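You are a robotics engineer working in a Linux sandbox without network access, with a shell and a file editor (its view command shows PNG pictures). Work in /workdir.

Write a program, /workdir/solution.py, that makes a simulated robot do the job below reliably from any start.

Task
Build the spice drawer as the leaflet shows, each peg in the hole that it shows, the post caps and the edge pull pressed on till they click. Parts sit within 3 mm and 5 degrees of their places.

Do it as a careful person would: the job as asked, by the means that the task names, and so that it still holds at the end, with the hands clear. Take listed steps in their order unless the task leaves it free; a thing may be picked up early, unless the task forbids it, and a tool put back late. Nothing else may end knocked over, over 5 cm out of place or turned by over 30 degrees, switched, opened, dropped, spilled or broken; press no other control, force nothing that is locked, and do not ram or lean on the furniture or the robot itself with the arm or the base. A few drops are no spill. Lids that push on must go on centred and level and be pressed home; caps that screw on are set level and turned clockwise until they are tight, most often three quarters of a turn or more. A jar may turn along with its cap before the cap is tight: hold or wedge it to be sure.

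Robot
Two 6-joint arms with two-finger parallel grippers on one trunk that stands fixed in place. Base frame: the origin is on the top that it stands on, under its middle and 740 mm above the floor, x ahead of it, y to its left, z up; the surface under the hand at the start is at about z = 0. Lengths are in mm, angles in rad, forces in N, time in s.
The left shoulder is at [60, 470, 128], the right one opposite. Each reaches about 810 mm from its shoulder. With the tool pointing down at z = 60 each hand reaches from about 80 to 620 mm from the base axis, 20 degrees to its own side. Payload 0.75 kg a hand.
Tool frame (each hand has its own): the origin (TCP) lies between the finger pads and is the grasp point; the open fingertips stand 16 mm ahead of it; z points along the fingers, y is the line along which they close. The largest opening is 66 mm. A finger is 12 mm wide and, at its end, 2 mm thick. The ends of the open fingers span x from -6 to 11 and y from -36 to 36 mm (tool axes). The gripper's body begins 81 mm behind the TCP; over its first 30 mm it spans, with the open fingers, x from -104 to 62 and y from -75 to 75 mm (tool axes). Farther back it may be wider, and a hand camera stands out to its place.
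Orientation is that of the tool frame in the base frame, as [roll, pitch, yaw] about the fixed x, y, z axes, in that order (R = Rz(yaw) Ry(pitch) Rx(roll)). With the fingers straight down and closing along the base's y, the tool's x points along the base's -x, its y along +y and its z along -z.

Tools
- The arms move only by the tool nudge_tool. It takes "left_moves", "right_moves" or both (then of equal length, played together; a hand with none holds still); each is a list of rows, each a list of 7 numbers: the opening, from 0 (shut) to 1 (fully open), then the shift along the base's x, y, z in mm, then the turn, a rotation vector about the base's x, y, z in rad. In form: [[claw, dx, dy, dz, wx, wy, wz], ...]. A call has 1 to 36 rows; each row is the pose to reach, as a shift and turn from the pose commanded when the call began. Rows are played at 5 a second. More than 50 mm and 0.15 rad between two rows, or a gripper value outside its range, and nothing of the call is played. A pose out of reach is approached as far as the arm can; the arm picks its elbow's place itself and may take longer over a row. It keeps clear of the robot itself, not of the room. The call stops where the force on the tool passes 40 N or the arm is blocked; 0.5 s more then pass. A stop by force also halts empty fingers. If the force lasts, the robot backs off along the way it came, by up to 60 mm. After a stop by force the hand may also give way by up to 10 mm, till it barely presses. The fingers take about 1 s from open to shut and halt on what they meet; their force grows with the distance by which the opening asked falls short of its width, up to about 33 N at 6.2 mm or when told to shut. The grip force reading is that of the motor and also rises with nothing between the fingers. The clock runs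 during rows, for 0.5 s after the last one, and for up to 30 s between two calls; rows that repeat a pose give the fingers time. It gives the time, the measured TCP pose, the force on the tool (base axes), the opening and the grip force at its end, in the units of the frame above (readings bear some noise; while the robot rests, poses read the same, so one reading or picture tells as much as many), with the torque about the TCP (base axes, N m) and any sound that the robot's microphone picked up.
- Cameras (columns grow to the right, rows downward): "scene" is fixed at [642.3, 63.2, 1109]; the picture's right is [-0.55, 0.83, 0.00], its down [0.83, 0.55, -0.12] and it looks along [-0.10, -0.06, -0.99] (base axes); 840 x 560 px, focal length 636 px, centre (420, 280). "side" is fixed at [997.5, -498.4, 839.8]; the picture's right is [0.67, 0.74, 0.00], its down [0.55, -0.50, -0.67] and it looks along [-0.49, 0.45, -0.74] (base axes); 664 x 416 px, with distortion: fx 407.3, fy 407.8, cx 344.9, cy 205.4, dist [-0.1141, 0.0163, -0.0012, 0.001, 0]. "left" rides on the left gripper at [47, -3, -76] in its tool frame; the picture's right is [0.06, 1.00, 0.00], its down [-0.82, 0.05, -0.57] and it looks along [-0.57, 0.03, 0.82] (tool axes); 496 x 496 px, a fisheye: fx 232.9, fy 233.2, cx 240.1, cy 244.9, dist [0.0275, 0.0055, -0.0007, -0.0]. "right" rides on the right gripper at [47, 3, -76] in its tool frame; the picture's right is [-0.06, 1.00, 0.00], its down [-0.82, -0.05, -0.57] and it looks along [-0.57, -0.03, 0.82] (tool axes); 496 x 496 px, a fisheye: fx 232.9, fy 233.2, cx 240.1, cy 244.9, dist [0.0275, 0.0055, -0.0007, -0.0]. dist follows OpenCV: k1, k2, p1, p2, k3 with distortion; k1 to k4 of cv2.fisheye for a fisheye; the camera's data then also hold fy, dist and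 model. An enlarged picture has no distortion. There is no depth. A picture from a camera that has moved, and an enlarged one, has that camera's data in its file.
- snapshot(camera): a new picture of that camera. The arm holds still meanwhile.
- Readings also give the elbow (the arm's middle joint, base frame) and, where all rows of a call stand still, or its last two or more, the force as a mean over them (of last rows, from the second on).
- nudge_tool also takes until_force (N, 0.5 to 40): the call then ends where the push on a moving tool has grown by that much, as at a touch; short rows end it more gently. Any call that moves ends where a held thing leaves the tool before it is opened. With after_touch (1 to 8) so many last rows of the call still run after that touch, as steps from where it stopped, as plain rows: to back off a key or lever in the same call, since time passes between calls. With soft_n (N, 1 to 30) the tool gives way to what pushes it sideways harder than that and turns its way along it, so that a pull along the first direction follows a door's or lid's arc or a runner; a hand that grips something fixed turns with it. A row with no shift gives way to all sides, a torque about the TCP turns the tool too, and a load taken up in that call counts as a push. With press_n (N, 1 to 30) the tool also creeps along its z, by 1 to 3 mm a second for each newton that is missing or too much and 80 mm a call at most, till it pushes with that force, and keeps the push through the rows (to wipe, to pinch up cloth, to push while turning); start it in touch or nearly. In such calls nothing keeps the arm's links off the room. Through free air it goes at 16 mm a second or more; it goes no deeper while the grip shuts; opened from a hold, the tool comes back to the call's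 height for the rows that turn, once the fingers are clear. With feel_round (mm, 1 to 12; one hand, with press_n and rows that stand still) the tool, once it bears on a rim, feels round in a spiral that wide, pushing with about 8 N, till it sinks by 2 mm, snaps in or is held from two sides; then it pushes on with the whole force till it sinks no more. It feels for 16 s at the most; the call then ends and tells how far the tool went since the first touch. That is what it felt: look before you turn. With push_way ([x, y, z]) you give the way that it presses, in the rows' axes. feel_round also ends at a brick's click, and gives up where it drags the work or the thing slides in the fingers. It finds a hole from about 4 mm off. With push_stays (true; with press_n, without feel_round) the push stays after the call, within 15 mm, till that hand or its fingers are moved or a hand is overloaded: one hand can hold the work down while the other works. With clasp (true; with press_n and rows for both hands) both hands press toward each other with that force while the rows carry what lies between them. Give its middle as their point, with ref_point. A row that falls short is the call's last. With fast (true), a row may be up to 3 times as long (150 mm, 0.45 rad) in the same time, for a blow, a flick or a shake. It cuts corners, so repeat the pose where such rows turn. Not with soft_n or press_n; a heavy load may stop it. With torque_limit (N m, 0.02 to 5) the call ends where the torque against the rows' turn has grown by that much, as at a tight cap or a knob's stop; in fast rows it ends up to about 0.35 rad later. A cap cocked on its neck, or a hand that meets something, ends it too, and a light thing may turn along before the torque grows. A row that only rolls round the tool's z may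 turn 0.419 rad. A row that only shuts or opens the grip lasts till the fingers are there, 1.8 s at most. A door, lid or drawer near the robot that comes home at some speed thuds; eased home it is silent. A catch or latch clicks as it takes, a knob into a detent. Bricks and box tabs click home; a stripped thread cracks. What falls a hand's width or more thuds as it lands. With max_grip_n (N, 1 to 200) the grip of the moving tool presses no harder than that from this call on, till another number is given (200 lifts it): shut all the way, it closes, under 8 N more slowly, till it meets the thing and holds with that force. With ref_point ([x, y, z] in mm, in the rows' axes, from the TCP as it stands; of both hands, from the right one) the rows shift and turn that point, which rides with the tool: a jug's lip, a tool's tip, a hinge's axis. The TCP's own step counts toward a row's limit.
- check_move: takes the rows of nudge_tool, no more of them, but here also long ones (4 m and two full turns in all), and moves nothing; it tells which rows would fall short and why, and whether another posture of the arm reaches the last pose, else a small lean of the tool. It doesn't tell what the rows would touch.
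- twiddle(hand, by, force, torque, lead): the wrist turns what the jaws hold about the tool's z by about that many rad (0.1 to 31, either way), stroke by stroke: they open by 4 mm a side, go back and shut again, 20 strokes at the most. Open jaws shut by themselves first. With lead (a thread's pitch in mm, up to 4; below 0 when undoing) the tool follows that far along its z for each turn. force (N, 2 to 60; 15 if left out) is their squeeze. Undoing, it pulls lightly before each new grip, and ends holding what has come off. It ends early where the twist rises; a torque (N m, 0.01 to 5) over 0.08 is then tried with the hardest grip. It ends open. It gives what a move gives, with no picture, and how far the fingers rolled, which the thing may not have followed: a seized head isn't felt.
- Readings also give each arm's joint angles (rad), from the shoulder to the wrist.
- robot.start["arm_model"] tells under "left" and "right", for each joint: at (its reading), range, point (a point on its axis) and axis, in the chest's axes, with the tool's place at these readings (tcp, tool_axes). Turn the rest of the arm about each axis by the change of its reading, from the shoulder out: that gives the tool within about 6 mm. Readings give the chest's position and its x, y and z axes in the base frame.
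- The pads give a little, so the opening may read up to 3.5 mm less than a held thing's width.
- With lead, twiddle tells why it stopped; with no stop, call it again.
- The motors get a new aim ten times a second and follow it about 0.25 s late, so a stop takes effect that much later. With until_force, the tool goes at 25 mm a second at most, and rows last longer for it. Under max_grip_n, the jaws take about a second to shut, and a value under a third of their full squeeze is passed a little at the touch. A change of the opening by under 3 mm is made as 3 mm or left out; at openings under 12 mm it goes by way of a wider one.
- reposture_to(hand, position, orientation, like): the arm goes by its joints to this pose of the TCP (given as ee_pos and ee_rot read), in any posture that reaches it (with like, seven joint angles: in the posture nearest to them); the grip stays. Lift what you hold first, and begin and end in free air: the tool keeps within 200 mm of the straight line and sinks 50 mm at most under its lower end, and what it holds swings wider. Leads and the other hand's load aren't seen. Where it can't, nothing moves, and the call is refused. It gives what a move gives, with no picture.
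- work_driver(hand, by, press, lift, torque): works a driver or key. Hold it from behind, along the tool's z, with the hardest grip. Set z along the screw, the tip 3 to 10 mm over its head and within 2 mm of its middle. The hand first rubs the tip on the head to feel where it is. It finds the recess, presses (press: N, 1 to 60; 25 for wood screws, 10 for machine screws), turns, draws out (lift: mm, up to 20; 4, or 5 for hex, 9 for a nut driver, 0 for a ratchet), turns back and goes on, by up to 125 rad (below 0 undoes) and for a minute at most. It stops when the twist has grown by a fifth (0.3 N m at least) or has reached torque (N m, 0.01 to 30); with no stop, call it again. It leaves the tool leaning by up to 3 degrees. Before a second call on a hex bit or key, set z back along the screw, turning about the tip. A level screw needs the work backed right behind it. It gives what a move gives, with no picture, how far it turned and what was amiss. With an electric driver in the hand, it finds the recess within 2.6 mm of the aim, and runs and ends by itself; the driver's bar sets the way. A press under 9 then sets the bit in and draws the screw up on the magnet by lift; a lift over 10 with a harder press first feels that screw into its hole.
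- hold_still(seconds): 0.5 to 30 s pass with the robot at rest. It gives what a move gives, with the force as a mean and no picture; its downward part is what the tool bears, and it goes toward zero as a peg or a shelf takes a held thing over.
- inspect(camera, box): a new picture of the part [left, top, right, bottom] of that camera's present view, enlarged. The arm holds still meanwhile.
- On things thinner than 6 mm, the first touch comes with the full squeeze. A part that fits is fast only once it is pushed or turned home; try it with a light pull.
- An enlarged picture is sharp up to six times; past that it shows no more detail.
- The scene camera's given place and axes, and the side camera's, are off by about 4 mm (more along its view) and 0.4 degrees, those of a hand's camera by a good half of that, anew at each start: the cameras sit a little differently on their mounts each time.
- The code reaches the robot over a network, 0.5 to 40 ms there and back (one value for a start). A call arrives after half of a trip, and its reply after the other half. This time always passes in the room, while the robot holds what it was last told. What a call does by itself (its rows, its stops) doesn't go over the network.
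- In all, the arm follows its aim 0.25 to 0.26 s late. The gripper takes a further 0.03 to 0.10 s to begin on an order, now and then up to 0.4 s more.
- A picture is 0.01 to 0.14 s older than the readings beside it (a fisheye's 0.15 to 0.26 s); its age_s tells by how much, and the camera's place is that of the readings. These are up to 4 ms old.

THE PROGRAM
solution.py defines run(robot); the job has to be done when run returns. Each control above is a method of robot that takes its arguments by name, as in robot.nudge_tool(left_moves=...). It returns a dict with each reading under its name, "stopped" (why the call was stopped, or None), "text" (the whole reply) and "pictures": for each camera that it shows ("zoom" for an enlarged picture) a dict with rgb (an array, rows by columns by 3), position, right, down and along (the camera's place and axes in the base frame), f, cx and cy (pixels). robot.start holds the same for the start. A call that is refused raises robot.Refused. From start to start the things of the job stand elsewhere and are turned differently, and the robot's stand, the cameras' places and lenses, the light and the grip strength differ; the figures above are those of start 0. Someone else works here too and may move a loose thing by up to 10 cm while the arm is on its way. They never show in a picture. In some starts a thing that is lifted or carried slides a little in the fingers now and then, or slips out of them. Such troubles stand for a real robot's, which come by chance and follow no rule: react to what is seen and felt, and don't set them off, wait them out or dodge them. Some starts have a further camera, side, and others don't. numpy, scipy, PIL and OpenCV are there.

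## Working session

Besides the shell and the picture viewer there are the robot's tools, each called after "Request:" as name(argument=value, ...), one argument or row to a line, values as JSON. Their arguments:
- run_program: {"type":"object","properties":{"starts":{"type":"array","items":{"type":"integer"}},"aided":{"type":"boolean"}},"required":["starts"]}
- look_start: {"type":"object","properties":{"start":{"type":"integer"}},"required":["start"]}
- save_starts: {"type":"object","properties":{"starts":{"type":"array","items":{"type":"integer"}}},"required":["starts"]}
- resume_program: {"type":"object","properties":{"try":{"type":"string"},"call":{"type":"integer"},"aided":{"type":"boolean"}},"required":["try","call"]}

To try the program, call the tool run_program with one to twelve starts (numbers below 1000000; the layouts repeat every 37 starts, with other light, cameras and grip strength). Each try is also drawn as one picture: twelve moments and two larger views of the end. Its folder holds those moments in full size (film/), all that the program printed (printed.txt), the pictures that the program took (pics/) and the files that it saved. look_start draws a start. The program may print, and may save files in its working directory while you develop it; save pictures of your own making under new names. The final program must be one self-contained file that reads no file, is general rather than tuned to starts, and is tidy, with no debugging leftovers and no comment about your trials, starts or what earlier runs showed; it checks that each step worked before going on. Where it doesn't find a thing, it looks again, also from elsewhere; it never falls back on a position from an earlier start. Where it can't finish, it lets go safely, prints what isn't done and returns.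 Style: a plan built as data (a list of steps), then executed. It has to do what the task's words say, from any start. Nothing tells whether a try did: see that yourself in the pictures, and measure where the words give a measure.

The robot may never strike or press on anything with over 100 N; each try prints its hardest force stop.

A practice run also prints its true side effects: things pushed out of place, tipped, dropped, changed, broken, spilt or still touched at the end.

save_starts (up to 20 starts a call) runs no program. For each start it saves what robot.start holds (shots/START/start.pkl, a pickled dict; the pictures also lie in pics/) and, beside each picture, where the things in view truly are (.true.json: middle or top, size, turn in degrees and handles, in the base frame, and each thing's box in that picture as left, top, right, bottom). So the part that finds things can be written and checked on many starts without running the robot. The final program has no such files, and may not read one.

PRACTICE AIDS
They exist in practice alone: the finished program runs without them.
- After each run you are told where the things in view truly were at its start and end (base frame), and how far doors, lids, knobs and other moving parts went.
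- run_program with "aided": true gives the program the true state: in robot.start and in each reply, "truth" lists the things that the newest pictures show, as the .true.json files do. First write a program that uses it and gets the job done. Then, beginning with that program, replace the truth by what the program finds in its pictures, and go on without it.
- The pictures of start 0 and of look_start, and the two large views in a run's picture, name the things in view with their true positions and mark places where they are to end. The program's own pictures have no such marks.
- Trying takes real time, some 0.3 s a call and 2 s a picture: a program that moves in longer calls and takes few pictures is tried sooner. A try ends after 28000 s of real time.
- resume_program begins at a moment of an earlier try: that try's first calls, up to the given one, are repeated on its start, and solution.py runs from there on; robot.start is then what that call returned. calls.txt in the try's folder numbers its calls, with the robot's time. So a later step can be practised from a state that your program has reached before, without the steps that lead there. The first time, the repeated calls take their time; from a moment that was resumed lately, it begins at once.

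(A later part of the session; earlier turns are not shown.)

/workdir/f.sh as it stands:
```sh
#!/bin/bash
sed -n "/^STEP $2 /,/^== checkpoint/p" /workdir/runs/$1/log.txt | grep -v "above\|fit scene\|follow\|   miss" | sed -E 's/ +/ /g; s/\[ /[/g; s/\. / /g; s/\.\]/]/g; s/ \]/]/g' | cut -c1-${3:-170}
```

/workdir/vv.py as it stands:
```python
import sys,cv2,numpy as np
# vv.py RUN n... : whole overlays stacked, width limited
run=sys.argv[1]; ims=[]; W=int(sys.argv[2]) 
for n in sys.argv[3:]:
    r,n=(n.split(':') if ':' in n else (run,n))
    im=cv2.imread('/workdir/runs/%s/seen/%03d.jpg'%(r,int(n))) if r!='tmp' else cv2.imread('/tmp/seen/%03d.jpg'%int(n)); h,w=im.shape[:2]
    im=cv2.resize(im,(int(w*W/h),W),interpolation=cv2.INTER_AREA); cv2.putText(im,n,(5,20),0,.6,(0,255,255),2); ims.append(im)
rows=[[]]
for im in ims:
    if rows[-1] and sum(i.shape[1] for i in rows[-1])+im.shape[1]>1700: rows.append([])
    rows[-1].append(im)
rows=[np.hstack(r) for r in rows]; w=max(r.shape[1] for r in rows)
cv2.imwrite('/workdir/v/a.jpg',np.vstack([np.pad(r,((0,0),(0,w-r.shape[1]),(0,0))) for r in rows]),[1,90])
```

Request:
run_program(
  starts=[150,151,152,153,154,155,156,157,158,159,160,161],
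  aided=true,
)

```text
start 150: the program ran to its end; ended at 2644 s after 1630 calls; force stops 0; side effects: none; picture: runs/064_start150/film.png
truly, at the start (base frame, mm): drawer bottom middle [504.0, 0.0, 11.0], turned 94.0 degrees; corner post middle [410.0, 194.0, 52.0], turned 90.0 degrees; corner post middle [410.0, 248.0, 52.0], turned 90.0 degrees; corner post middle [410.0, 302.0, 52.0], turned 90.0 degrees; corner post middle [410.0, 356.0, 52.0], turned 90.0 degrees; jar peg middle [666.0, 59.0, 34.0], turned -40.0 degrees; jar peg middle [480.0, 248.0, 41.0], turned 90.0 degrees; jar peg middle [480.0, 302.0, 41.0], turned 90.0 degrees; jar peg middle [258.0, 272.0, 34.0], turned -9.0 degrees; short divider middle [625.0, -410.0, 36.0], turned 90.0 degrees; short divider middle [625.0, -260.0, 36.0], turned 90.0 degrees; long divider middle [572.0, -335.0, 36.0], turned 90.0 degrees; plain side panel middle [525.0, -335.0, 44.0], turned 90.0 degrees; ribbed side panel middle [477.0, -335.0, 44.0], turned 90.0 degrees; back panel middle [427.0, -335.0, 44.0], turned 90.0 degrees; oak front panel middle [372.0, -335.0, 44.0], turned 90.0 degrees
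truly, at the end (base frame, mm): drawer bottom middle [484.0, -28.0, 11.0], turned 71.0 degrees; corner post middle [422.0, 128.0, 55.0], turned -109.0 degrees; corner post middle [340.0, -115.0, 55.0], turned -19.0 degrees; corner post middle [627.0, 59.0, 55.0], turned 160.0 degrees; corner post middle [545.0, -184.0, 55.0], turned 71.0 degrees; jar peg middle [555.0, -20.0, 44.0], turned -73.0 degrees; jar peg middle [441.0, 54.0, 44.0], turned 87.0 degrees; jar peg middle [472.0, 8.0, 44.0], turned 161.0 degrees; jar peg middle [535.0, 58.0, 44.0], turned 76.0 degrees; short divider middle [429.0, -77.0, 49.0], turned 72.0 degrees; short divider middle [496.0, -100.0, 49.0], turned 72.0 degrees; long divider middle [479.0, -30.0, 49.0], turned 161.0 degrees; plain side panel middle [524.0, 94.0, 57.0], turned 161.0 degrees; ribbed side panel middle [443.0, -147.0, 57.0], turned 161.0 degrees; back panel middle [383.0, 5.0, 57.0], turned 71.0 degrees; oak front panel middle [583.0, -62.0, 57.0], turned 72.0 degrees
Trying again, as things aren't where they were.
reached 99

start 151: the program ran to its end; ended at 4144 s after 2577 calls; force stops 0; side effects: dr pull is still touched; picture: runs/064_start151/film.png
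truly, at the start (base frame, mm): drawer bottom middle [503.0, 19.0, 11.0], turned 91.0 degrees; corner post middle [407.0, 249.0, 52.0], turned 90.0 degrees; corner post middle [407.0, 303.0, 52.0], turned 90.0 degrees; corner post middle [407.0, 357.0, 52.0], turned 90.0 degrees; corner post middle [407.0, 411.0, 52.0], turned 90.0 degrees; jar peg middle [483.0, 205.0, 34.0], turned 113.0 degrees; jar peg middle [477.0, 303.0, 41.0], turned 90.0 degrees; jar peg middle [477.0, 357.0, 41.0], turned 90.0 degrees; jar peg middle [670.0, 172.0, 34.0], turned 148.0 degrees; short divider middle [625.0, -360.0, 36.0], turned 90.0 degrees; short divider middle [625.0, -210.0, 36.0], turned 90.0 degrees; long divider middle [572.0, -285.0, 36.0], turned 90.0 degrees; plain side panel middle [525.0, -285.0, 44.0], turned 90.0 degrees; ribbed side panel middle [477.0, -285.0, 44.0], turned 90.0 degrees; back panel middle [427.0, -285.0, 44.0], turned 90.0 degrees; oak front panel middle [292.0, -322.0, 11.0], turned -98.0 degrees
truly, at the end (base frame, mm): drawer bottom middle [476.0, 19.0, 11.0], turned 110.0 degrees; corner post middle [533.0, 176.0, 55.0], turned -161.0 degrees; corner post middle [330.0, 102.0, 55.0], turned -70.0 degrees; corner post middle [419.0, -139.0, 55.0], turned 20.0 degrees; corner post middle [621.0, -64.0, 55.0], turned 112.0 degrees; jar peg middle [463.0, 118.0, 44.0], turned -74.0 degrees; jar peg middle [392.0, 56.0, 44.0], turned 155.0 degrees; jar peg middle [445.0, 39.0, 44.0], turned -146.0 degrees; jar peg middle [527.0, 70.0, 44.0], turned 121.0 degrees; short divider middle [465.0, -54.0, 49.0], turned 110.0 degrees; short divider middle [530.0, -30.0, 49.0], turned 110.0 degrees; long divider middle [474.0, 15.0, 49.0],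 turned -160.0 degrees; plain side panel middle [431.0, 139.0, 57.0], turned -160.0 degrees; ribbed side panel middle [519.0, -100.0, 57.0], turned -160.0 degrees; back panel middle [377.0, -18.0, 57.0], turned 110.0 degrees; oak front panel middle [575.0, 55.0, 57.0], turned -70.0 degrees
Trying again, as the oak front panel lies the other way round.
Trying again, as things aren't where they were.
Trying again, as the edge pull can't be fitted as it lies in the fingers.
Trying again, as the edge pull didn't slip over its seat.
Trying again, as the edge pull didn't slip over its seat.
Trying again, as the edge pull didn't slip over its seat.
Trying again, as the edge pull didn't slip over its seat.
Trying again, as the edge pull didn't slip over its seat.
Trying again, as the edge pull didn't slip over its seat.
, in pull_on
    hook_over(job, end - UP * job.step.ledges[0], slant)
    ~~~~~~~~~^^^^^^^^^^^^^^^^^^^^^^^^^^^^^^^^^^^^^^^^^^^
  File "solution.py", line 2453, in hook_over
    raise Snag(f"the {job.part.kind.name} didn't slip over its seat")
<run_path>.Snag: the edge pull didn't slip over its seat

start 152: the program ran to its end; ended at 2924 s after 1854 calls; force stops 0; side effects: none; picture: runs/064_start152/film.png
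truly, at the start (base frame, mm): drawer bottom middle [530.0, -11.0, 11.0], turned 82.0 degrees; corner post middle [410.0, 194.0, 52.0], turned 90.0 degrees; corner post middle [410.0, 248.0, 52.0], turned 90.0 degrees; corner post middle [410.0, 302.0, 52.0], turned 90.0 degrees; corner post middle [410.0, 356.0, 52.0], turned 90.0 degrees; jar peg middle [671.0, 181.0, 34.0], turned -162.0 degrees; jar peg middle [480.0, 248.0, 41.0], turned 90.0 degrees; jar peg middle [480.0, 302.0, 41.0], turned 90.0 degrees; jar peg middle [549.0, 436.0, 34.0], turned -15.0 degrees; short divider middle [625.0, -410.0, 36.0], turned 90.0 degrees; short divider middle [625.0, -260.0, 36.0], turned 90.0 degrees; long divider middle [572.0, -335.0, 36.0], turned 90.0 degrees; plain side panel middle [525.0, -335.0, 44.0], turned 90.0 degrees; ribbed side panel middle [477.0, -335.0, 44.0], turned 90.0 degrees; back panel middle [427.0, -335.0, 44.0], turned 90.0 degrees; oak front panel middle [289.0, -324.0, 41.0], turned 161.0 degrees
truly, at the end (base frame, mm): drawer bottom middle [504.0, -23.0, 11.0], turned 69.0 degrees; corner post middle [448.0, 135.0, 55.0], turned -111.0 degrees; corner post middle [357.0, -105.0, 55.0], turned -21.0 degrees; corner post middle [650.0, 58.0, 55.0], turned 158.0 degrees; corner post middle [560.0, -181.0, 55.0], turned 69.0 degrees; jar peg middle [559.0, 61.0, 44.0], turned 115.0 degrees; jar peg middle [465.0, 60.0, 44.0], turned 100.0 degrees; jar peg middle [494.0, 13.0, 44.0], turned 174.0 degrees; jar peg middle [576.0, -18.0, 44.0], turned -148.0 degrees; short divider middle [448.0, -70.0, 49.0], turned 69.0 degrees; short divider middle [513.0, -95.0, 49.0], turned 69.0 degrees; long divider middle [500.0, -25.0, 49.0],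 turned 159.0 degrees; plain side panel middle [549.0, 97.0, 57.0], turned 159.0 degrees; ribbed side panel middle [459.0, -141.0, 57.0], turned 159.0 degrees; back panel middle [405.0, 14.0, 57.0], turned 69.0 degrees; oak front panel middle [602.0, -61.0, 57.0], turned 69.0 degrees
Trying again, as the cap isn't where it was.
reached 99

start 153: the program ran to its end; ended at 2938 s after 1811 calls; force stops 0; side effects: none; picture: runs/064_start153/film.png
truly, at the start (base frame, mm): drawer bottom middle [499.0, -16.0, 11.0], turned 93.0 degrees; corner post middle [409.0, 199.0, 52.0], turned 91.0 degrees; corner post middle [408.0, 253.0, 52.0], turned 91.0 degrees; corner post middle [408.0, 307.0, 52.0], turned 91.0 degrees; corner post middle [407.0, 361.0, 52.0], turned 91.0 degrees; jar peg middle [671.0, -71.0, 34.0], turned -95.0 degrees; jar peg middle [478.0, 254.0, 41.0], turned 91.0 degrees; jar peg middle [478.0, 308.0, 41.0], turned 91.0 degrees; jar peg middle [360.0, 448.0, 34.0], turned -54.0 degrees; short divider middle [625.0, -410.0, 36.0], turned 90.0 degrees; short divider middle [625.0, -260.0, 36.0], turned 90.0 degrees; long divider middle [572.0, -335.0, 36.0], turned 90.0 degrees; plain side panel middle [525.0, -335.0, 44.0], turned 90.0 degrees; ribbed side panel middle [478.0, -335.0, 44.0], turned 90.0 degrees; back panel middle [428.0, -335.0, 44.0], turned 90.0 degrees; oak front panel middle [372.0, -335.0, 44.0], turned 90.0 degrees
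truly, at the end (base frame, mm): drawer bottom middle [482.0, -3.0, 11.0], turned 108.0 degrees; corner post middle [545.0, 152.0, 55.0], turned -162.0 degrees; corner post middle [339.0, 86.0, 55.0], turned -72.0 degrees; corner post middle [418.0, -158.0, 55.0], turned 18.0 degrees; corner post middle [623.0, -92.0, 55.0], turned 108.0 degrees; jar peg middle [535.0, 46.0, 44.0], turned -63.0 degrees; jar peg middle [399.0, 38.0, 44.0], turned -119.0 degrees; jar peg middle [451.0, 19.0, 44.0], turned -164.0 degrees; jar peg middle [473.0, 97.0, 44.0], turned -24.0 degrees; short divider middle [534.0, -53.0, 49.0], turned 108.0 degrees; short divider middle [467.0, -75.0, 49.0], turned 108.0 degrees; long divider middle [479.0, -6.0, 49.0], turned -162.0 degrees; plain side panel middle [442.0, 119.0, 57.0], turned -162.0 degrees; ribbed side panel middle [519.0, -123.0, 57.0], turned -162.0 degrees; back panel middle [381.0, -36.0, 57.0], turned 108.0 degrees; oak front panel middle [582.0, 30.0, 57.0], turned 108.0 degrees
Trying again, as things aren't where they were.
Trying again, as the short divider isn't where it was.
Trying again, as things aren't where they were.
reached 99

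start 154: the program ran to its end; ended at 2104 s after 1243 calls; force stops 0; side effects: none; picture: runs/064_start154/film.png
truly, at the start (base frame, mm): drawer bottom middle [535.0, -14.0, 11.0], turned 99.0 degrees; corner post middle [410.0, 194.0, 52.0], turned 90.0 degrees; corner post middle [410.0, 248.0, 52.0], turned 90.0 degrees; corner post middle [410.0, 302.0, 52.0], turned 90.0 degrees; corner post middle [410.0, 356.0, 52.0], turned 90.0 degrees; jar peg middle [513.0, 441.0, 34.0], turned -174.0 degrees; jar peg middle [480.0, 248.0, 41.0], turned 90.0 degrees; jar peg middle [480.0, 302.0, 41.0], turned 90.0 degrees; jar peg middle [374.0, 415.0, 34.0], turned -18.0 degrees; short divider middle [625.0, -410.0, 36.0], turned 90.0 degrees; short divider middle [625.0, -260.0, 36.0], turned 90.0 degrees; long divider middle [572.0, -335.0, 36.0], turned 90.0 degrees; plain side panel middle [525.0, -335.0, 44.0], turned 90.0 degrees; ribbed side panel middle [477.0, -335.0, 44.0], turned 90.0 degrees; back panel middle [427.0, -335.0, 44.0], turned 90.0 degrees; oak front panel middle [372.0, -335.0, 44.0], turned 90.0 degrees
truly, at the end (base frame, mm): drawer bottom middle [509.0, -37.0, 11.0], turned 119.0 degrees; corner post middle [391.0, 191.0, 52.0], turned 86.0 degrees; corner post middle [396.0, 246.0, 52.0], turned 86.0 degrees; corner post middle [400.0, 300.0, 52.0], turned 86.0 degrees; corner post middle [404.0, 354.0, 52.0], turned 86.0 degrees; jar peg middle [475.0, -21.0, 44.0], turned -14.0 degrees; jar peg middle [421.0, -12.0, 44.0], turned -106.0 degrees; jar peg middle [481.0, 59.0, 44.0], turned 86.0 degrees; jar peg middle [642.0, 134.0, 9.0], turned -83.0 degrees; short divider middle [625.0, -410.0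, 36.0], turned 90.0 degrees; short divider middle [625.0, -260.0, 36.0], turned 90.0 degrees; long divider middle [572.0, -335.0, 36.0], turned 90.0 degrees; plain side panel middle [525.0, -335.0, 44.0], turned 90.0 degrees; ribbed side panel middle [477.0, -335.0, 44.0], turned 90.0 degrees; back panel middle [427.0, -335.0, 44.0], turned 90.0 degrees; oak front panel middle [372.0, -335.0, 44.0], turned 90.0 degrees
Trying again, as a move of the right arm was cut short (stopped in row 22 (right hand): the held thing left the tool; the commanded pose is now the measured one).
Trying again, as things aren't where they were.
Trying again, as there is no way to get the peg to its place.
Trying again, as there is no way to get the peg to its place.
Trying again, as there is no way to get the peg to its place.
Trying again, as there is no way to get the peg to its place.
Trying again, as the drawer bottom slipped from between the fingertips.
Trying again, as there is no way to get the peg to its place.
Trying again, as there is no way to get the peg to its place.
Trying again, as there is no way to get the peg to its place.
 or parts), self)
                   ~~~~~^^^^^^^^^^^^^^^^^^^^^^^^^^^^^^^^^^^^^^^^^^^^^^^^^^^^^^^^^^^^^^^^^^^^^^^^^^^^
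  File "solution.py", line 2117, in fetch
    raise NoWay(f"there is no way to get the {step.kind.name} to its place")
<run_path>.NoWay: there is no way to get the peg to its place

start 155: the program ran to its end; ended at 3001 s after 1848 calls; force stops 0; side effects: none; picture: runs/064_start155/film.png
truly, at the start (base frame, mm): drawer bottom middle [520.0, -22.0, 11.0], turned 91.0 degrees; corner post middle [407.0, 204.0, 52.0], turned 89.0 degrees; corner post middle [408.0, 258.0, 52.0], turned 89.0 degrees; corner post middle [409.0, 312.0, 52.0], turned 89.0 degrees; corner post middle [410.0, 366.0, 52.0], turned 89.0 degrees; jar peg middle [672.0, -92.0, 34.0], turned -83.0 degrees; jar peg middle [478.0, 257.0, 41.0], turned 89.0 degrees; jar peg middle [479.0, 311.0, 41.0], turned 89.0 degrees; jar peg middle [333.0, 209.0, 34.0], turned -22.0 degrees; short divider middle [625.0, -410.0, 36.0], turned 90.0 degrees; short divider middle [625.0, -260.0, 36.0], turned 90.0 degrees; long divider middle [572.0, -335.0, 36.0], turned 90.0 degrees; plain side panel middle [525.0, -335.0, 44.0], turned 90.0 degrees; ribbed side panel middle [477.0, -335.0, 44.0], turned 90.0 degrees; back panel middle [427.0, -335.0, 44.0], turned 90.0 degrees; oak front panel middle [281.0, -405.0, 35.0], turned -92.0 degrees
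truly, at the end (base frame, mm): drawer bottom middle [499.0, -23.0, 11.0], turned 69.0 degrees; corner post middle [443.0, 135.0, 55.0], turned -111.0 degrees; corner post middle [352.0, -104.0, 55.0], turned -21.0 degrees; corner post middle [645.0, 58.0, 55.0], turned 158.0 degrees; corner post middle [554.0, -181.0, 55.0], turned 69.0 degrees; jar peg middle [571.0, -18.0, 44.0], turned -30.0 degrees; jar peg middle [460.0, 61.0, 44.0], turned -96.0 degrees; jar peg middle [489.0, 13.0, 44.0], turned -66.0 degrees; jar peg middle [554.0, 61.0, 44.0], turned 36.0 degrees; short divider middle [443.0, -70.0, 49.0], turned 69.0 degrees; short divider middle [508.0, -96.0, 49.0], turned 69.0 degrees; long divider middle [494.0, -25.0, 49.0], turned 159.0 degrees; plain side panel middle [544.0, 97.0, 57.0], turned 159.0 degrees; ribbed side panel middle [453.0, -140.0, 57.0], turned 159.0 degrees; back panel middle [399.0, 14.0, 57.0], turned 69.0 degrees; oak front panel middle [596.0, -61.0, 57.0], turned 69.0 degrees
Trying again, as the oak front panel lies the other way round.
reached 99

start 156: the program ran to its end; ended at 2648 s after 1643 calls; force stops 2, the hardest at 40 N; side effects: none; picture: runs/064_start156/film.png
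truly, at the start (base frame, mm): drawer bottom middle [487.0, -64.0, 11.0], turned 93.0 degrees; corner post middle [410.0, 144.0, 52.0], turned 90.0 degrees; corner post middle [410.0, 198.0, 52.0], turned 90.0 degrees; corner post middle [410.0, 252.0, 52.0], turned 90.0 degrees; corner post middle [410.0, 306.0, 52.0], turned 90.0 degrees; jar peg middle [658.0, 51.0, 34.0], turned 169.0 degrees; jar peg middle [480.0, 198.0, 41.0], turned 90.0 degrees; jar peg middle [480.0, 252.0, 41.0], turned 90.0 degrees; jar peg middle [378.0, 376.0, 34.0], turned 160.0 degrees; short divider middle [625.0, -460.0, 36.0], turned 90.0 degrees; short divider middle [625.0, -310.0, 36.0], turned 90.0 degrees; long divider middle [572.0, -385.0, 36.0], turned 90.0 degrees; plain side panel middle [525.0, -385.0, 44.0], turned 90.0 degrees; ribbed side panel middle [477.0, -385.0, 44.0], turned 90.0 degrees; back panel middle [427.0, -385.0, 44.0], turned 90.0 degrees; oak front panel middle [307.0, -447.0, 41.0], turned -137.0 degrees
truly, at the end (base frame, mm): drawer bottom middle [461.0, -64.0, 11.0], turned 78.0 degrees; corner post middle [381.0, 84.0, 55.0], turned -102.0 degrees; corner post middle [329.0, -167.0, 55.0], turned -12.0 degrees; corner post middle [593.0, 40.0, 55.0], turned 166.0 degrees; corner post middle [541.0, -211.0, 55.0], turned 78.0 degrees; jar peg middle [532.0, -47.0, 44.0], turned 166.0 degrees; jar peg middle [410.0, 13.0, 44.0], turned 94.0 degrees; jar peg middle [446.0, -30.0, 44.0], turned 155.0 degrees; jar peg middle [503.0, 28.0, 44.0], turned -119.0 degrees; short divider middle [482.0, -134.0, 49.0], turned 78.0 degrees; short divider middle [413.0, -119.0, 49.0], turned 78.0 degrees; long divider middle [457.0, -66.0, 49.0],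 turned 168.0 degrees; plain side panel middle [487.0, 62.0, 57.0], turned 168.0 degrees; ribbed side panel middle [435.0, -187.0, 57.0], turned 168.0 degrees; back panel middle [357.0, -43.0, 57.0], turned 78.0 degrees; oak front panel middle [564.0, -86.0, 57.0], turned 78.0 degrees
reached 99

start 157: the program ran to its end; ended at 2919 s after 1798 calls; force stops 0; side effects: none; picture: runs/064_start157/film.png
truly, at the start (base frame, mm): drawer bottom middle [524.0, -83.0, 11.0], turned 95.0 degrees; corner post middle [410.0, 144.0, 52.0], turned 90.0 degrees; corner post middle [410.0, 198.0, 52.0], turned 90.0 degrees; corner post middle [410.0, 252.0, 52.0], turned 90.0 degrees; corner post middle [410.0, 306.0, 52.0], turned 90.0 degrees; jar peg middle [507.0, 368.0, 34.0], turned -36.0 degrees; jar peg middle [480.0, 198.0, 41.0], turned 90.0 degrees; jar peg middle [480.0, 252.0, 41.0], turned 90.0 degrees; jar peg middle [344.0, 62.0, 34.0], turned -50.0 degrees; short divider middle [625.0, -460.0, 36.0], turned 90.0 degrees; short divider middle [625.0, -310.0, 36.0], turned 90.0 degrees; long divider middle [572.0, -385.0, 36.0], turned 90.0 degrees; plain side panel middle [525.0, -385.0, 44.0], turned 90.0 degrees; ribbed side panel middle [477.0, -385.0, 44.0], turned 90.0 degrees; back panel middle [427.0, -385.0, 44.0], turned 90.0 degrees; oak front panel middle [372.0, -385.0, 44.0], turned 90.0 degrees
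truly, at the end (base frame, mm): drawer bottom middle [498.0, -58.0, 11.0], turned 77.0 degrees; corner post middle [422.0, 91.0, 55.0], turned -103.0 degrees; corner post middle [363.0, -158.0, 55.0], turned -13.0 degrees; corner post middle [633.0, 41.0, 55.0], turned 165.0 degrees; corner post middle [574.0, -208.0, 55.0], turned 77.0 degrees; jar peg middle [542.0, 32.0, 44.0], turned -4.0 degrees; jar peg middle [449.0, 19.0, 44.0], turned 159.0 degrees; jar peg middle [484.0, -24.0, 44.0], turned 137.0 degrees; jar peg middle [569.0, -45.0, 44.0], turned -82.0 degrees; short divider middle [517.0, -129.0, 49.0], turned 77.0 degrees; short divider middle [449.0, -113.0, 49.0], turned 77.0 degrees; long divider middle [494.0, -61.0, 49.0], turned 167.0 degrees; plain side panel middle [527.0, 66.0, 57.0], turned 167.0 degrees; ribbed side panel middle [469.0, -181.0, 57.0], turned 167.0 degrees; back panel middle [395.0, -35.0, 57.0], turned 77.0 degrees; oak front panel middle [601.0, -83.0, 57.0], turned 77.0 degrees
reached 99

start 158: the program ran to its end; ended at 2793 s after 1740 calls; force stops 0; side effects: none; picture: runs/064_start158/film.png
truly, at the start (base frame, mm): drawer bottom middle [516.0, -38.0, 11.0], turned 88.0 degrees; corner post middle [410.0, 194.0, 52.0], turned 90.0 degrees; corner post middle [410.0, 248.0, 52.0], turned 90.0 degrees; corner post middle [410.0, 302.0, 52.0], turned 90.0 degrees; corner post middle [410.0, 356.0, 52.0], turned 90.0 degrees; jar peg middle [676.0, 243.0, 34.0], turned -150.0 degrees; jar peg middle [480.0, 248.0, 41.0], turned 90.0 degrees; jar peg middle [480.0, 302.0, 41.0], turned 90.0 degrees; jar peg middle [327.0, 339.0, 34.0], turned -173.0 degrees; short divider middle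 [625.0, -410.0, 36.0], turned 90.0 degrees; short divider middle [625.0, -260.0, 36.0], turned 90.0 degrees; long divider middle [572.0, -335.0, 36.0], turned 90.0 degrees; plain side panel middle [525.0, -335.0, 44.0], turned 90.0 degrees; ribbed side panel middle [478.0, -335.0, 44.0], turned 90.0 degrees; back panel middle [428.0, -335.0, 44.0], turned 90.0 degrees; oak front panel middle [372.0, -335.0, 44.0], turned 90.0 degrees
truly, at the end (base frame, mm): drawer bottom middle [490.0, -17.0, 11.0], turned 72.0 degrees; corner post middle [427.0, 138.0, 55.0], turned -108.0 degrees; corner post middle [346.0, -105.0, 55.0], turned -18.0 degrees; corner post middle [632.0, 70.0, 55.0], turned 160.0 degrees; corner post middle [551.0, -173.0, 55.0], turned 72.0 degrees; jar peg middle [562.0, -9.0, 44.0], turned 146.0 degrees; jar peg middle [448.0, 65.0, 44.0], turned 85.0 degrees; jar peg middle [478.0, 18.0, 44.0], turned 161.0 degrees; jar peg middle [542.0, 69.0, 44.0], turned 83.0 degrees; short divider middle [436.0, -67.0, 49.0], turned 72.0 degrees; short divider middle [502.0, -89.0, 49.0], turned 72.0 degrees; long divider middle [485.0, -19.0, 49.0], turned 161.0 degrees; plain side panel middle [529.0, 104.0, 57.0], turned 162.0 degrees; ribbed side panel middle [449.0, -136.0, 57.0], turned 161.0 degrees; back panel middle [389.0, 16.0, 57.0], turned 72.0 degrees; oak front panel middle [589.0, -51.0, 57.0], turned 72.0 degrees
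Trying again, as the cap isn't where it was.
reached 99

start 159: the program ran to its end; ended at 2726 s after 1702 calls; force stops 0; side effects: none; picture: runs/064_start159/film.png
truly, at the start (base frame, mm): drawer bottom middle [479.0, -62.0, 11.0], turned 91.0 degrees; corner post middle [405.0, 147.0, 52.0], turned 88.0 degrees; corner post middle [407.0, 201.0, 52.0], turned 88.0 degrees; corner post middle [409.0, 255.0, 52.0], turned 88.0 degrees; corner post middle [411.0, 309.0, 52.0], turned 88.0 degrees; jar peg middle [654.0, -121.0, 34.0], turned -164.0 degrees; jar peg middle [477.0, 198.0, 41.0], turned 88.0 degrees; jar peg middle [479.0, 252.0, 41.0], turned 88.0 degrees; jar peg middle [651.0, 50.0, 34.0], turned -61.0 degrees; short divider middle [625.0, -460.0, 36.0], turned 90.0 degrees; short divider middle [625.0, -310.0, 36.0], turned 90.0 degrees; long divider middle [572.0, -385.0, 36.0], turned 90.0 degrees; plain side panel middle [525.0, -385.0, 44.0], turned 90.0 degrees; ribbed side panel middle [477.0, -385.0, 44.0], turned 90.0 degrees; back panel middle [427.0, -385.0, 44.0], turned 90.0 degrees; oak front panel middle [372.0, -385.0, 44.0], turned 90.0 degrees
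truly, at the end (base frame, mm): drawer bottom middle [464.0, -74.0, 11.0], turned 81.0 degrees; corner post middle [378.0, 70.0, 55.0], turned -99.0 degrees; corner post middle [336.0, -183.0, 55.0], turned -9.0 degrees; corner post middle [591.0, 34.0, 55.0], turned 169.0 degrees; corner post middle [549.0, -218.0, 55.0], turned 81.0 degrees; jar peg middle [502.0, 19.0, 44.0], turned -134.0 degrees; jar peg middle [409.0, 0.0, 44.0], turned 106.0 degrees; jar peg middle [447.0, -40.0, 44.0], turned 156.0 degrees; jar peg middle [534.0, -55.0, 44.0], turned -51.0 degrees; short divider middle [487.0, -143.0, 49.0], turned 81.0 degrees; short divider middle [418.0, -131.0, 49.0], turned 81.0 degrees; long divider middle [460.0, -77.0, 49.0], turned 170.0 degrees; plain side panel middle [484.0, 52.0, 57.0], turned 171.0 degrees; ribbed side panel middle [442.0, -198.0, 57.0], turned 170.0 degrees; back panel middle [359.0, -57.0, 57.0], turned 81.0 degrees; oak front panel middle [567.0, -92.0, 57.0], turned 81.0 degrees
reached 99

start 160: the program ran to its end; ended at 7 s after 3 calls; force stops 0; side effects: none; picture: runs/064_start160/film.png
truly, at the start (base frame, mm): drawer bottom middle [499.0, -3.0, 11.0], turned 90.0 degrees; corner post middle [410.0, 194.0, 52.0], turned 90.0 degrees; corner post middle [410.0, 248.0, 52.0], turned 90.0 degrees; corner post middle [410.0, 302.0, 52.0], turned 90.0 degrees; corner post middle [410.0, 356.0, 52.0], turned 90.0 degrees; jar peg middle [220.0, 316.0, 34.0], turned 98.0 degrees; jar peg middle [480.0, 248.0, 41.0], turned 90.0 degrees; jar peg middle [480.0, 302.0, 41.0], turned 90.0 degrees; jar peg middle [335.0, 393.0, 34.0], turned -130.0 degrees; short divider middle [625.0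, -410.0, 36.0], turned 90.0 degrees; short divider middle [625.0, -260.0, 36.0], turned 90.0 degrees; long divider middle [572.0, -335.0, 36.0], turned 90.0 degrees; plain side panel middle [525.0, -335.0, 44.0], turned 90.0 degrees; ribbed side panel middle [477.0, -335.0, 44.0], turned 90.0 degrees; back panel middle [427.0, -335.0, 44.0], turned 90.0 degrees; oak front panel middle [372.0, -335.0, 44.0], turned 90.0 degrees
truly, at the end (base frame, mm): drawer bottom middle [499.0, -3.0, 11.0], turned 90.0 degrees; corner post middle [410.0, 194.0, 52.0], turned 90.0 degrees; corner post middle [410.0, 248.0, 52.0], turned 90.0 degrees; corner post middle [410.0, 302.0, 52.0], turned 90.0 degrees; corner post middle [410.0, 356.0, 52.0], turned 90.0 degrees; jar peg middle [220.0, 316.0, 34.0], turned 98.0 degrees; jar peg middle [480.0, 248.0, 41.0], turned 90.0 degrees; jar peg middle [480.0, 302.0, 41.0], turned 90.0 degrees; jar peg middle [335.0, 393.0, 34.0], turned -130.0 degrees; short divider middle [625.0, -410.0, 36.0], turned 90.0 degrees; short divider middle [625.0, -260.0, 36.0], turned 90.0 degrees; long divider middle [572.0, -335.0, 36.0], turned 90.0 degrees; plain side panel middle [525.0, -335.0, 44.0], turned 90.0 degrees; ribbed side panel middle [477.0, -335.0, 44.0], turned 90.0 degrees; back panel middle [427.0, -335.0, 44.0], turned 90.0 degrees; oak front panel middle [372.0, -335.0, 44.0], turned 90.0 degrees
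^^^^^^^^^^^^^^^^^^^^^^^^^^^^^^^^^^^^^^^^^^^^^^^^^^^^^^^^^^^^^^^^^^^
  File "solution.py", line 1335, in swing
    self.glide(path[1:])
    ~~~~~~~~~~^^^^^^^^^^
  File "solution.py", line 1316, in glide
    raise Trouble(f"the {self.hand} arm fell short")
<run_path>.Trouble: the right arm fell short

start 161: the program ran to its end; ended at 2695 s after 1668 calls; force stops 0; side effects: none; picture: runs/064_start161/film.png
truly, at the start (base frame, mm): drawer bottom middle [481.0, -38.0, 11.0], turned 88.0 degrees; corner post middle [410.0, 194.0, 52.0], turned 90.0 degrees; corner post middle [410.0, 248.0, 52.0], turned 90.0 degrees; corner post middle [410.0, 302.0, 52.0], turned 90.0 degrees; corner post middle [410.0, 356.0, 52.0], turned 90.0 degrees; jar peg middle [509.0, 443.0, 34.0], turned 10.0 degrees; jar peg middle [480.0, 248.0, 41.0], turned 90.0 degrees; jar peg middle [480.0, 302.0, 41.0], turned 90.0 degrees; jar peg middle [224.0, 252.0, 34.0], turned -85.0 degrees; short divider middle [625.0, -410.0, 36.0], turned 90.0 degrees; short divider middle [625.0, -260.0, 36.0], turned 90.0 degrees; long divider middle [572.0, -335.0, 36.0], turned 90.0 degrees; plain side panel middle [525.0, -335.0, 44.0], turned 90.0 degrees; ribbed side panel middle [477.0, -335.0, 44.0], turned 90.0 degrees; back panel middle [427.0, -335.0, 44.0], turned 90.0 degrees; oak front panel middle [287.0, -327.0, 41.0], turned 166.0 degrees
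truly, at the end (base frame, mm): drawer bottom middle [470.0, -52.0, 11.0], turned 76.0 degrees; corner post middle [397.0, 99.0, 55.0], turned -104.0 degrees; corner post middle [333.0, -150.0, 55.0], turned -14.0 degrees; corner post middle [606.0, 45.0, 55.0], turned 164.0 degrees; corner post middle [542.0, -204.0, 55.0], turned 76.0 degrees; jar peg middle [541.0, -40.0, 44.0], turned 75.0 degrees; jar peg middle [422.0, 26.0, 44.0], turned 91.0 degrees; jar peg middle [456.0, -18.0, 44.0], turned 166.0 degrees; jar peg middle [515.0, 37.0, 44.0], turned 36.0 degrees; short divider middle [419.0, -106.0, 49.0], turned 76.0 degrees; short divider middle [487.0, -123.0, 49.0], turned 76.0 degrees; long divider middle [465.0, -55.0, 49.0], turned 166.0 degrees; plain side panel middle [501.0, 72.0, 57.0], turned 166.0 degrees; ribbed side panel middle [438.0, -174.0, 57.0], turned 166.0 degrees; back panel middle [367.0, -27.0, 57.0], turned 76.0 degrees; oak front panel middle [571.0, -79.0, 57.0], turned 76.0 degrees
Trying again, as the drawer bottom slipped from between the fingertips.
reached 99
```

```bash
cd /workdir; cat runs/064_start160/log.txt | cut -c1-220 | head -30; cat runs/064_start160/calls.txt; echo; ./f.sh 064_start151 13 200 | grep -v "lined\|felt\|held back\|lower\| look" | head -70
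```

```text
   miss l [-0.1 -1.1  6.9] [  8.  -4. -20. -15.   9.   2.]
   ! 3 nudge_tool ['right hand out of reach, approached as far as the arm can: row 6 (row 6: the arm is stretched; short by 11.0 mm and 0.017 rad)']
   miss r [324.1 228.  191. ] [ 1123.  1014. -1447.    -9.   284.  1114.]
Traceback (most recent call last):
  File "solution.py", line 2930, in run
    cell=Cell(robot); holes=take_stock(cell); first=0; checkpoint(cell,'00',holes=holes,next=0)
                            ~~~~~~~~~~^^^^^^
  File "solution.py", line 2758, in take_stock
    clear_the_view(cell)
    ~~~~~~~~~~~~~~^^^^^^
  File "solution.py", line 1682, in clear_the_view
    arm.swing(q - [0, max(0.02, (350 - arm.T[2, 3]) / reach), 0, 0, 0, 0], PARKED[arm.hand])
    ~~~~~~~~~^^^^^^^^^^^^^^^^^^^^^^^^^^^^^^^^^^^^^^^^^^^^^^^^^^^^^^^^^^^^^^^^^^^^^^^^^^^^^^^
  File "solution.py", line 1335, in swing
    self.glide(path[1:])
    ~~~~~~~~~~^^^^^^^^^^
  File "solution.py", line 1316, in glide
    raise Trouble(f"the {self.hand} arm fell short")
<run_path>.Trouble: the right arm fell short

1 4.8 s nudge_tool
2 5.5 s reposture_to
3 7.4 s nudge_tool

STEP 13 the oak front panel at (108, 0) on the drawer bottom
 watch 1.8 [-134 38.4 97.9] y [1 0 -0.1]
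 #175 hand r drawer 0.90/125 camr [1.4 -0.8 -2.7 -0.1 0.1 -0]
 #176 size up oak 0.82/548 [-0 0.2 0.7 -0.1 -0.4 -0] err[2.2 -0.8 -0.5]
 route 6.6 [329.2 -327.1 8.9] [('r', array([0., 25., 25]), 'h-90 p1.57 r1'), ('l', array([45.2, 0 , 58]), 'h180 p0.65 r1')]
 #177 hand r drawer 0.97/19 oak 0.71/929 [-0.5 -0.3 -0.1 0 0 0.2] err[2 -0.9 -0] camr [1.9 2 -2.2 1 -0.1 -0.3]
 marks oak front panel [54.4 -0 93.4 -0]
TROUBLE the oak front panel lies the other way round call 852 
 #178 at the trouble
 route 6.6 [262 -319.2 8.2] [('r', array([0., 25., 29]), 'h-90 p1.57 r0'), ('l', array([45.2, 0 , 58]), 'h180 p0.65 r1')]
 #187 hand r drawer 0.99/12 oak 0.55/810 [-0 -0.4 -0.1 0 0 0] err[4.7 -1.4 -0.1] camr [1.3 1.4 -2.2 0.8 0 -0.2]
 marks oak front panel [37.4 -0 46.2 2]
 #188 hand r drawer 0.90/1 oak 0.64/832 [-0.2 -0.3 -0 0.3 0 0] err[4.5 -1.7 -0.2] camr [-0.5 -2 -1.8 -0.6 0.2 -0.4]
 closed r 14.2 off [1.2 -2.2 2.9 0.3 0.5 0.1] F 33.2
 #189 hand l oak 0.74/470 [0.9 0.2 -0.1 0.1 -0.1 -1.1] err[2.7 2.8 -0.6]
 #190 hand l oak 0.63/502 [-0.8 0 -0.4 -0.3 0.1 0.2] err[1.4 1.5 -0.5]
 closed l 15.7 off [-0.5 -0.4 -1.3 0.1 0.2 0.2] F 33.1
 watch 3.0 [-248.4 -64.1 111.3] y [-0.9 -0.4 -0]
 #191 hand l r drawer 0.82/179 oak 0.63/988 [1.5 -0.1 -3 -0.2 2.2 -0.5] err[-0.5 0.5 1.7] caml [0.2 -3 0.1 -0.7 0 0.2] camr [0.9 0.6 0.6 -0.2 -0.1 -0]
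 marks oak front panel [22.7 -16.5]
 #192 hand l r drawer 0.79/126 oak 0.68/804 [0.1 -0.1 -0.9 -0.3 -0.5 -0.4] err[1 1.7 0.8] caml [-1.4 0.3 0.2 0.1 0.1 0.2] camr [0.2 -0 -0.3 0.1 -0.1 -0]
 #193 hand l r drawer 0.78/128 oak 0.67/802 [0 -0.1 -0.7 -0.5 -0.5 -0.3] err[1.6 2 -0.2] caml [-0.6 -0.6 0 -0 0.1 0.1] camr [0.1 -0.2 0.2 -0 -0.1 -0]
 #194 hand l r drawer 0.79/127 oak 0.64/932 [-1.1 -0.1 -0.9 -0.3 -0.2 -0.2] err[0.7 0.8 -1.1] caml [0.9 0.3 -0.5 -0.1 -0.1 -0.1] camr [0.8 -1.6 0.5 -0.1 -0.1 -0.4]
 #195 hand l r drawer 0.76/130 oak 0.66/923 [0.5 -0.1 2.1 -0.5 -0.2 -0.4] err[0.4 1.6 -0.1] caml [0.1 -0.2 0.7 0.2 0 0] camr [-0.7 1.9 -0.4 0.2 -0.1 0.4]
 #196 hand l r drawer 0.78/131 oak 0.65/788 [0.1 -0.1 -1.5 -0.4 0.3 -0.3] err[0.8 1.2 -0.8] caml [0.1 -0.3 -0.3 -0.1 -0.1 0] camr [0.3 0.1 -0.2 -0 0 -0]
 lowest 0 [-4.6 -0.1 1.9 0.2 1.3 0.4]
 #197 hand l r drawer 0.75/97 oak 0.71/677 [-1 0.2 0.5 -0.3 -0.4 -0.3] err[0.1 1.9 -0.5] caml [-0.1 0.8 0.3 0.3 0 -0.2] camr [-0.4 0.5 0.3 0.2 0.3 0.1]
 #198 hand l r drawer 0.77/246 oak 0.73/670 [-1.1 -0.2 -0.6 -0.3 0.1 -0] err[0.4 2 -0.6] caml [0.1 -1.1 -0.1 0.1 0 -0.1] camr [-0.3 -0.3 -0.1 -0.1 -0.1 0]
 seat oak front panel 0.73/670 [-1.1 -0.2 -0.6 -0.3 0.1 -0]
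== checkpoint 14 call 961 robot time 1541.9 real 2600 cpu 327 MB 285
```

```bash
cd /workdir && grep -n "STEP\|TROUBLE\|lay aside\|stance\|size up\|route" runs/064_start154/log.txt | cut -c1-190 | tail -50; grep -n "marks" runs/064_start151/log.txt | head; cat src/plan.py
```

```text
277: route 2.4 [517.3 441.7  11.2] [('l', array([ 0.7, -2.7, 47.7]), 'h105 p0.79 r0')]
297:TROUBLE things aren't where they were call 458 
345:  #167 size up peg 0.84/171 [ -0.    0.   -0.2   7.  -10.6  -1.5] err[2.2 0.1 0.1]
348:  #169 size up peg 0.88/228 [-0.  -0.  -0.6 -3.8 -0.4  1.2] err[2.9 0.6 0.1]
351:  #171 size up peg 0.83/200 [ 0.   0.3  0.  -6.2 -6.6  1.3] err[ 2.7 -0.3 -0. ]
352: route 1.6 [458.3  66.1  30.9] [('l', array([ 1.4,  5.1, 53.5]), 'h-105 p1.31 r0')]
373:STEP 4 the peg at (22, 98) on the drawer bottom
376: route 6.0 [490.4   5.8  31. ] [('r', array([ 0. , 13.2, 13.3]), 'h-90 p1.05 r1'), ('l', array([-0. , -3.5, 55.2]), 'h90 p0.92 r0')]
407:STEP 5 the peg at (66, 30) on the drawer bottom
410:  lay aside peg 0 inf
411:  stance [ -4.9 -17.9   0.    0.    0.    3.5] 46.1 room 7.4 as is 55.5
456:  stance [0. 0. 0. 0. 0. 0.] 36.5 room -0.0 as is 36.5
457:TROUBLE there is no way to get the peg to its place call 706 
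474:  #226 size up peg 0.81/201 [ 0.   0.1 -0.   2.7  3.2 -1.1] err[ 3.2  0.3 -0.1]
477:  #228 size up peg 0.87/202 [ 0.   0.1  2.1 -0.6 -1.5  0. ] err[ 3.7 -0.1 -1.5]
478: route 4.3 [402.  142.1  31. ] [('l', array([1.6, 5.8, 8. ]), 'h-105 p1.57 r1'), ('r', array([-0. , -1.3, 48.2]), 'h90 p0.52 r0')]
508:STEP 5 the peg at (66, 30) on the drawer bottom
511:  lay aside peg 0 inf
512:  stance [12.8  7.  -0.   0.   0.  33.5] 37.2 room 10.0 as is 49.7
548:  stance [-0.2  3.2  0.   0.   0.   6. ] 21.4 room 10.0 as is 36.9
577:  stance [-2.8  1.4  0.   0.   0.   1.6] 30.9 room 10.0 as is 34.6
608:TROUBLE there is no way to get the peg to its place call 902 
625:  #284 size up peg 0.88/236 [-0.1  0.   1.8 -0.5 -3.3  0.2] err[ 2.9 -0.4 -1.8]
626:  lay aside peg 0 inf
627:  stance [-8.5 -9.2 -0.   0.   0.   1.6] 39.9 room 6.0 as is 44.7
656:  stance [ 5.6 11.5  0.   0.   0.   0.2] 42.3 room 10.0 as is 62.4
685:  stance [0. 0. 0. 0. 0. 0.] 28.4 room 10.0 as is 28.4
686:TROUBLE there is no way to get the peg to its place call 980 
701:  lay aside peg 0 inf
702:  stance [0. 0. 0. 0. 0. 0.] 20.5 room 10.0 as is 20.5
703:TROUBLE there is no way to get the peg to its place call 992 
718:  lay aside peg 0 inf
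719:  stance [  4.6   2.9   0.    0.    0.  -43.8] 43.1 room 4.6 as is 43.2
733:TROUBLE the drawer bottom slipped from between the fingertips call 1020 
750:  lay aside peg 0 inf
751:  stance [ -0.   23.2   0.    0.    0.  -23.5] 40.1 room 8.8 as is 57.5
780:  stance [ 1.3 -0.6  0.   0.   0.  -4.9] 38.6 room 10.0 as is 56.4
809:  stance [0. 0. 0. 0. 0. 0.] 37.1 room 10.0 as is 37.1
810:TROUBLE there is no way to get the peg to its place call 1098 
825:  lay aside peg 0 inf
826:  stance [0. 0. 0. 0. 0. 0.] 34.5 room 10.0 as is 34.5
827:TROUBLE there is no way to get the peg to its place call 1110 
842:  lay aside peg 0 inf
843:  stance [0. 0. 0. 0. 0. 0.] 34.8 room 10.0 as is 34.8
844:TROUBLE there is no way to get the peg to its place call 1122 
859:  lay aside peg 0 inf
860:  stance [  1.9 -12.3   0.    0.    0.   43.6] 48.8 room 3.3 as is 62.3
904:  stance [-7.9 -5.1  0.   0.   0.   4.1] 49.6 room 5.7 as is 62.6
933:  stance [-3.7  0.4  0.   0.   0.   1.1] 35.3 room 6.0 as is 39.0
964:TROUBLE there is no way to get the peg to its place call 1242 
21:  marks oak front panel [29.3 -0.  19.  -0.1]
488:  marks oak front panel [54.4 -0.  93.4 -0. ]
505:  marks oak front panel [37.4 -0.  46.2  2. ]
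516:  marks oak front panel [ 22.7 -16.5]


# ---------------------------------------------------------------- choosing grips and hand-overs

PICK_SPREAD, PASS_SPREAD, RELEASE_SPREAD = 20.0, 17.0, 9.0
STAND_OFF, LIFT, HAND_OVER_COST = 45.0, 32.0, 2.5


@dataclass
class Grips:
    """Grips of one hand on a part: tool poses in the part's frame, widths and costs."""
    arm: object
    G: np.ndarray
    width: np.ndarray
    cost: np.ndarray

    def __getitem__(self, some):
        return Grips(self.arm, self.G[some], self.width[some], self.cost[some])

    def sample(self, count):
        """The best few and an even spread of the others that can be used."""
        order = np.argsort(self.cost)[:np.isfinite(self.cost).sum()]
        return self[order[np.unique((np.linspace(0, 1, count) ** 1.5 * (len(order) - 1)).astype(int))] if len(order) else order]


@dataclass
class Route:
    """The grips by which a part travels, and its poses where one hand passes it to the next."""
    cost: float
    grips: list
    meetings: list


def reach_cost(arm, tools, rise):
    """The worst awkwardness at a grip, backed off from it, and lifted with the part."""
    return np.max([awkwardness(arm.posture(T)) for T in (tools, tools @ at(0, 0, -STAND_OFF), shifted(tools, UP * rise))], 0)


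def tightness(tools, widths, spread, obstacles):
    """A cost for how near the hand comes to the obstacles on its way to a grip; infinite if it touches."""
    room = np.full(len(tools), 8.0)
    for width, back in itertools.product(np.unique(widths), (0, 0.4, 1)):
        some = (widths == width) & (room > 1)
        if some.any():
            hand = hand_blocks(min(66, width + spread), width).at(tools[some] @ at(0, 0, -back * STAND_OFF))
            room[some] = np.minimum(room[some], hand.clearance(obstacles, 8.0))
    return np.where(room > 1, 1.5 * ramp(room, 8, 1) ** 2, np.inf)


def access_cost(arm, tools, width, rise, spread, obstacles):
    """What it costs a hand to work at each of the tool poses."""
    cost, width = np.full(tools.shape[:-2], np.inf), np.broadcast_to(width, tools.shape[:-2])
    some = tools[..., 2, 2] < 0.1
    cost[some] = reach_cost(arm, tools[some], rise)
    some = np.isfinite(cost)
    cost[some] += tightness(tools[some], width[some], spread, obstacles)
    some = np.isfinite(cost)
    cost[some] += 2 / np.maximum(ramp(link_blocks(arm.shoulder, arm.posture(tools[some])).clearance(obstacles, 20.0), 4, 20), 1e-9) - 2
    return np.where(cost < 50, cost, np.inf)


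def grips_at(arm, kind, T, rise, spread, obstacles, extra=0.0):
    """All of a hand's grips on a part at T: one row for each turn that leaves the part the same."""
    G, width, weakness = kind.grips
    G = kind.turns[:, None] @ G
    return Grips(arm, G, np.broadcast_to(width, G.shape[:2]), access_cost(arm, T @ G, width, rise, spread, obstacles) + weakness + extra)


def meeting_tools(arm):
    """Poses over the middle of the table at which a hand can comfortably hold a part out."""
    grid = np.meshgrid((370, 430, 490), (-70, 0, 70), (200, 250), np.arange(-135, 16, 15) * DEG * arm.side,
                       np.arange(0, 1.7, 0.2), np.arange(-150, 151, 30) * DEG)
    x, y, z, heading, pitch, roll = (a.ravel() for a in grid)
    tools = tool_pose(np.c_[x, y, z], heading, pitch) @ rot_z(roll)
    cost = reach_cost(arm, tools, 0) + (z - 200) / 500
    return tools[cost < 1.2], cost[cost < 1.2]


def fitting_pairs(givers, takers, count):
    """For the cheapest givers' grips, the best of the takers' that can hold the part at the same time: a cost and two indices."""
    depths, radii = np.array([12, 2, -15, -45, -95, -150]), np.array([5, 7, 9, 14, 25, 35])
    spines = [g.G[:, None, :3, 3] + depths[:, None] * g.G[:, None, :3, 2] for g in (givers, takers)]
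    cost = givers.cost[:, None] + takers.cost
    for i, j in itertools.product(range(len(depths)), repeat=2):
        cost[norm(spines[0][:, None, i] - spines[1][:, j]) < radii[i] + radii[j]] = np.inf
    giving, taking = (hand_blocks(g.width.max() + spread, g.width.min(), 3.0) for g, spread in ((givers, RELEASE_SPREAD), (takers, PASS_SPREAD)))
    best, partner = np.full(len(cost), np.inf), np.zeros(len(cost), int)
    for _ in range(40):
        cost[cost >= np.minimum(best[:, None], np.sort(best)[:count][-1])] = np.inf
        a, b = np.unravel_index(np.argsort(cost, None)[:min(800, np.isfinite(cost).sum())], cost.shape)
        if not len(a):
            break
        between = inv(givers.G[a]) @ takers.G[b]
        room = taking.at(between).clearance(giving)
        some = room > 2.5
        for T in (between @ at(0, 0, -30), at(0, 0, 30) @ between):
            room[some] = np.minimum(room[some], taking.at(T[some]).clearance(giving))
        for i, j, total in zip(a, b, np.where(room > 2.5, cost[a, b] + 2 * ramp(room, 10, 2.5) ** 2, np.inf)):
            if total < best[i]:
                best[i], partner[i] = total, j
        cost[a, b] = np.inf
    return [(best[i], i, partner[i]) for i in np.argsort(best)[:count] if np.isfinite(best[i])]


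def hand_overs(kind, givers, tails, obstacles, count=30):
    """Routes that begin with one of the givers' grips and go on, by a hand-over, with one of the tails."""
    if not len(givers.G) or not tails:
        return []
    takers = Grips(givers.arm.other, *map(np.array, zip(*[(r.grips[0].G, r.grips[0].width, r.cost) for r in tails])))
    tools, ease = meeting_tools(givers.arm)
    routes = []
    for cost, i, j in fitting_pairs(givers, takers, count):
        parts = tools @ inv(givers.G[i])
        total = ease + reach_cost(takers.arm, parts @ takers.G[j], 0)
        best = np.argsort(total)[:60:4]
        sides = [Blocks.joined([hand_blocks(g.width + PASS_SPREAD).at(parts[best] @ g.G @ at(0, 0, -back)) for back in (0, STAND_OFF)]
                               + [link_blocks(g.arm.shoulder, g.arm.posture(parts[best] @ g.G))]) for g in (givers[i], takers[j])]
        room = Blocks.joined(sides + [kind.shape.blocks.at(parts[best])]).clearance(obstacles, 25.0)
        best = best[(room >= 25) & np.isfinite(total[best])]
        if len(best):
            routes.append(Route(cost + total[best[0]] + HAND_OVER_COST, [givers[i]] + tails[j].grips, [parts[best[0]]] + tails[j].meetings))
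    return routes


def best_route(kind, direct, givers, ends, obstacles, most=3):
    """The cheapest of the direct routes and those with hand-overs from the givers' grips to each arm's ends (as grips_at gives them)."""
    routes, tails, turns = [Route(np.inf, [], [])] + direct, {}, kind.turns[::max(1, len(kind.turns) // 8)]
    for arm in ends:
        last = Grips(arm, *kind.grips[:2], ends[arm].cost.min(0)).sample(220)
        tails[arm] = [Route(cost, [Grips(arm, T @ G, width, cost)], []) for T in turns for G, width, cost in zip(last.G, last.width, last.cost)]
    for more in reversed(range(most)):
        for grips in givers:
            least = grips.cost.min(initial=np.inf) + min([r.cost for r in tails[grips.arm.other]], default=np.inf) + HAND_OVER_COST
            if least < min(r.cost for r in routes):
                routes += hand_overs(kind, grips, tails[grips.arm.other], obstacles)
        if not more or np.isfinite(min(r.cost for r in routes)):
            break
        tails = {arm: hand_overs(kind, Grips(arm, *kind.grips).sample(120), tails[arm.other], obstacles, 120) for arm in ends}
    return min(routes, key=lambda r: r.cost)


def route_from_rest(kind, T, ends, obstacles, most):
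    """The cheapest route for a part that rests at T."""
    direct, givers = [], []
    for arm in ends:
        starts = grips_at(arm, kind, T, LIFT, PICK_SPREAD, obstacles)
        first = starts[starts.cost.argmin(0), np.arange(starts.cost.shape[1])]
        total = first.cost + ends[arm].cost.min(0)
        direct.append(Route(total.min(), [first[total.argmin()]], []))
        givers.append(first.sample(220))
    return best_route(kind, direct, givers, ends, obstacles, most)
```

```bash
cd /workdir && ls -l --time-style=full-iso runs/064_start1*/log.txt | awk '{print $7,$9}' | cut -c1-8,19- | tr '\n' ' '; grep -n "FRONT\b\|def panel\|RIB_HEIGHT\|NOTCH" src/shapes.py; sed -n '/^def panel/,/^$/p' src/shapes.py; ./py vv.py 064_start151 420 176 177 187 191
```

```text
05:03:39 runs/064_start150/log.txt 06:17:06 runs/064_start151/log.txt 05:12:33 runs/064_start152/log.txt 05:12:56 runs/064_start153/log.txt 04:30:20 runs/064_start154/log.txt 05:13:28 runs/064_start155/log.txt 05:05:34 runs/064_start156/log.txt 05:11:37 runs/064_start157/log.txt 05:06:42 runs/064_start158/log.txt 05:08:39 runs/064_start159/log.txt 03:34:02 runs/064_start160/log.txt 05:05:48 runs/064_start161/log.txt 179:def panel(length, height, ribs=()):
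184:    return [box(x + d - 2, x + d + 2, face, face + 5, 0.5, RIB_HEIGHT) for x in places for d in (-5.5, 5.5)]
187:RIB_HEIGHT, POST_HEIGHT, NOTCH_HEIGHT = 52.0, 80.0, 67.5
210:FRONT = Shape([box(-116.5, 116.5, -8, 8, 0, NOTCH_HEIGHT), box(-116.5, -41, -8, 8, NOTCH_HEIGHT, 70), box(41, 116.5, -8, 8, NOTCH_HEIGHT, 70),
def panel(length, height, ribs=()):
    return Shape([box(-length / 2, length / 2, -3, 3, 0, height)] + rib_pairs(ribs, 3))
```

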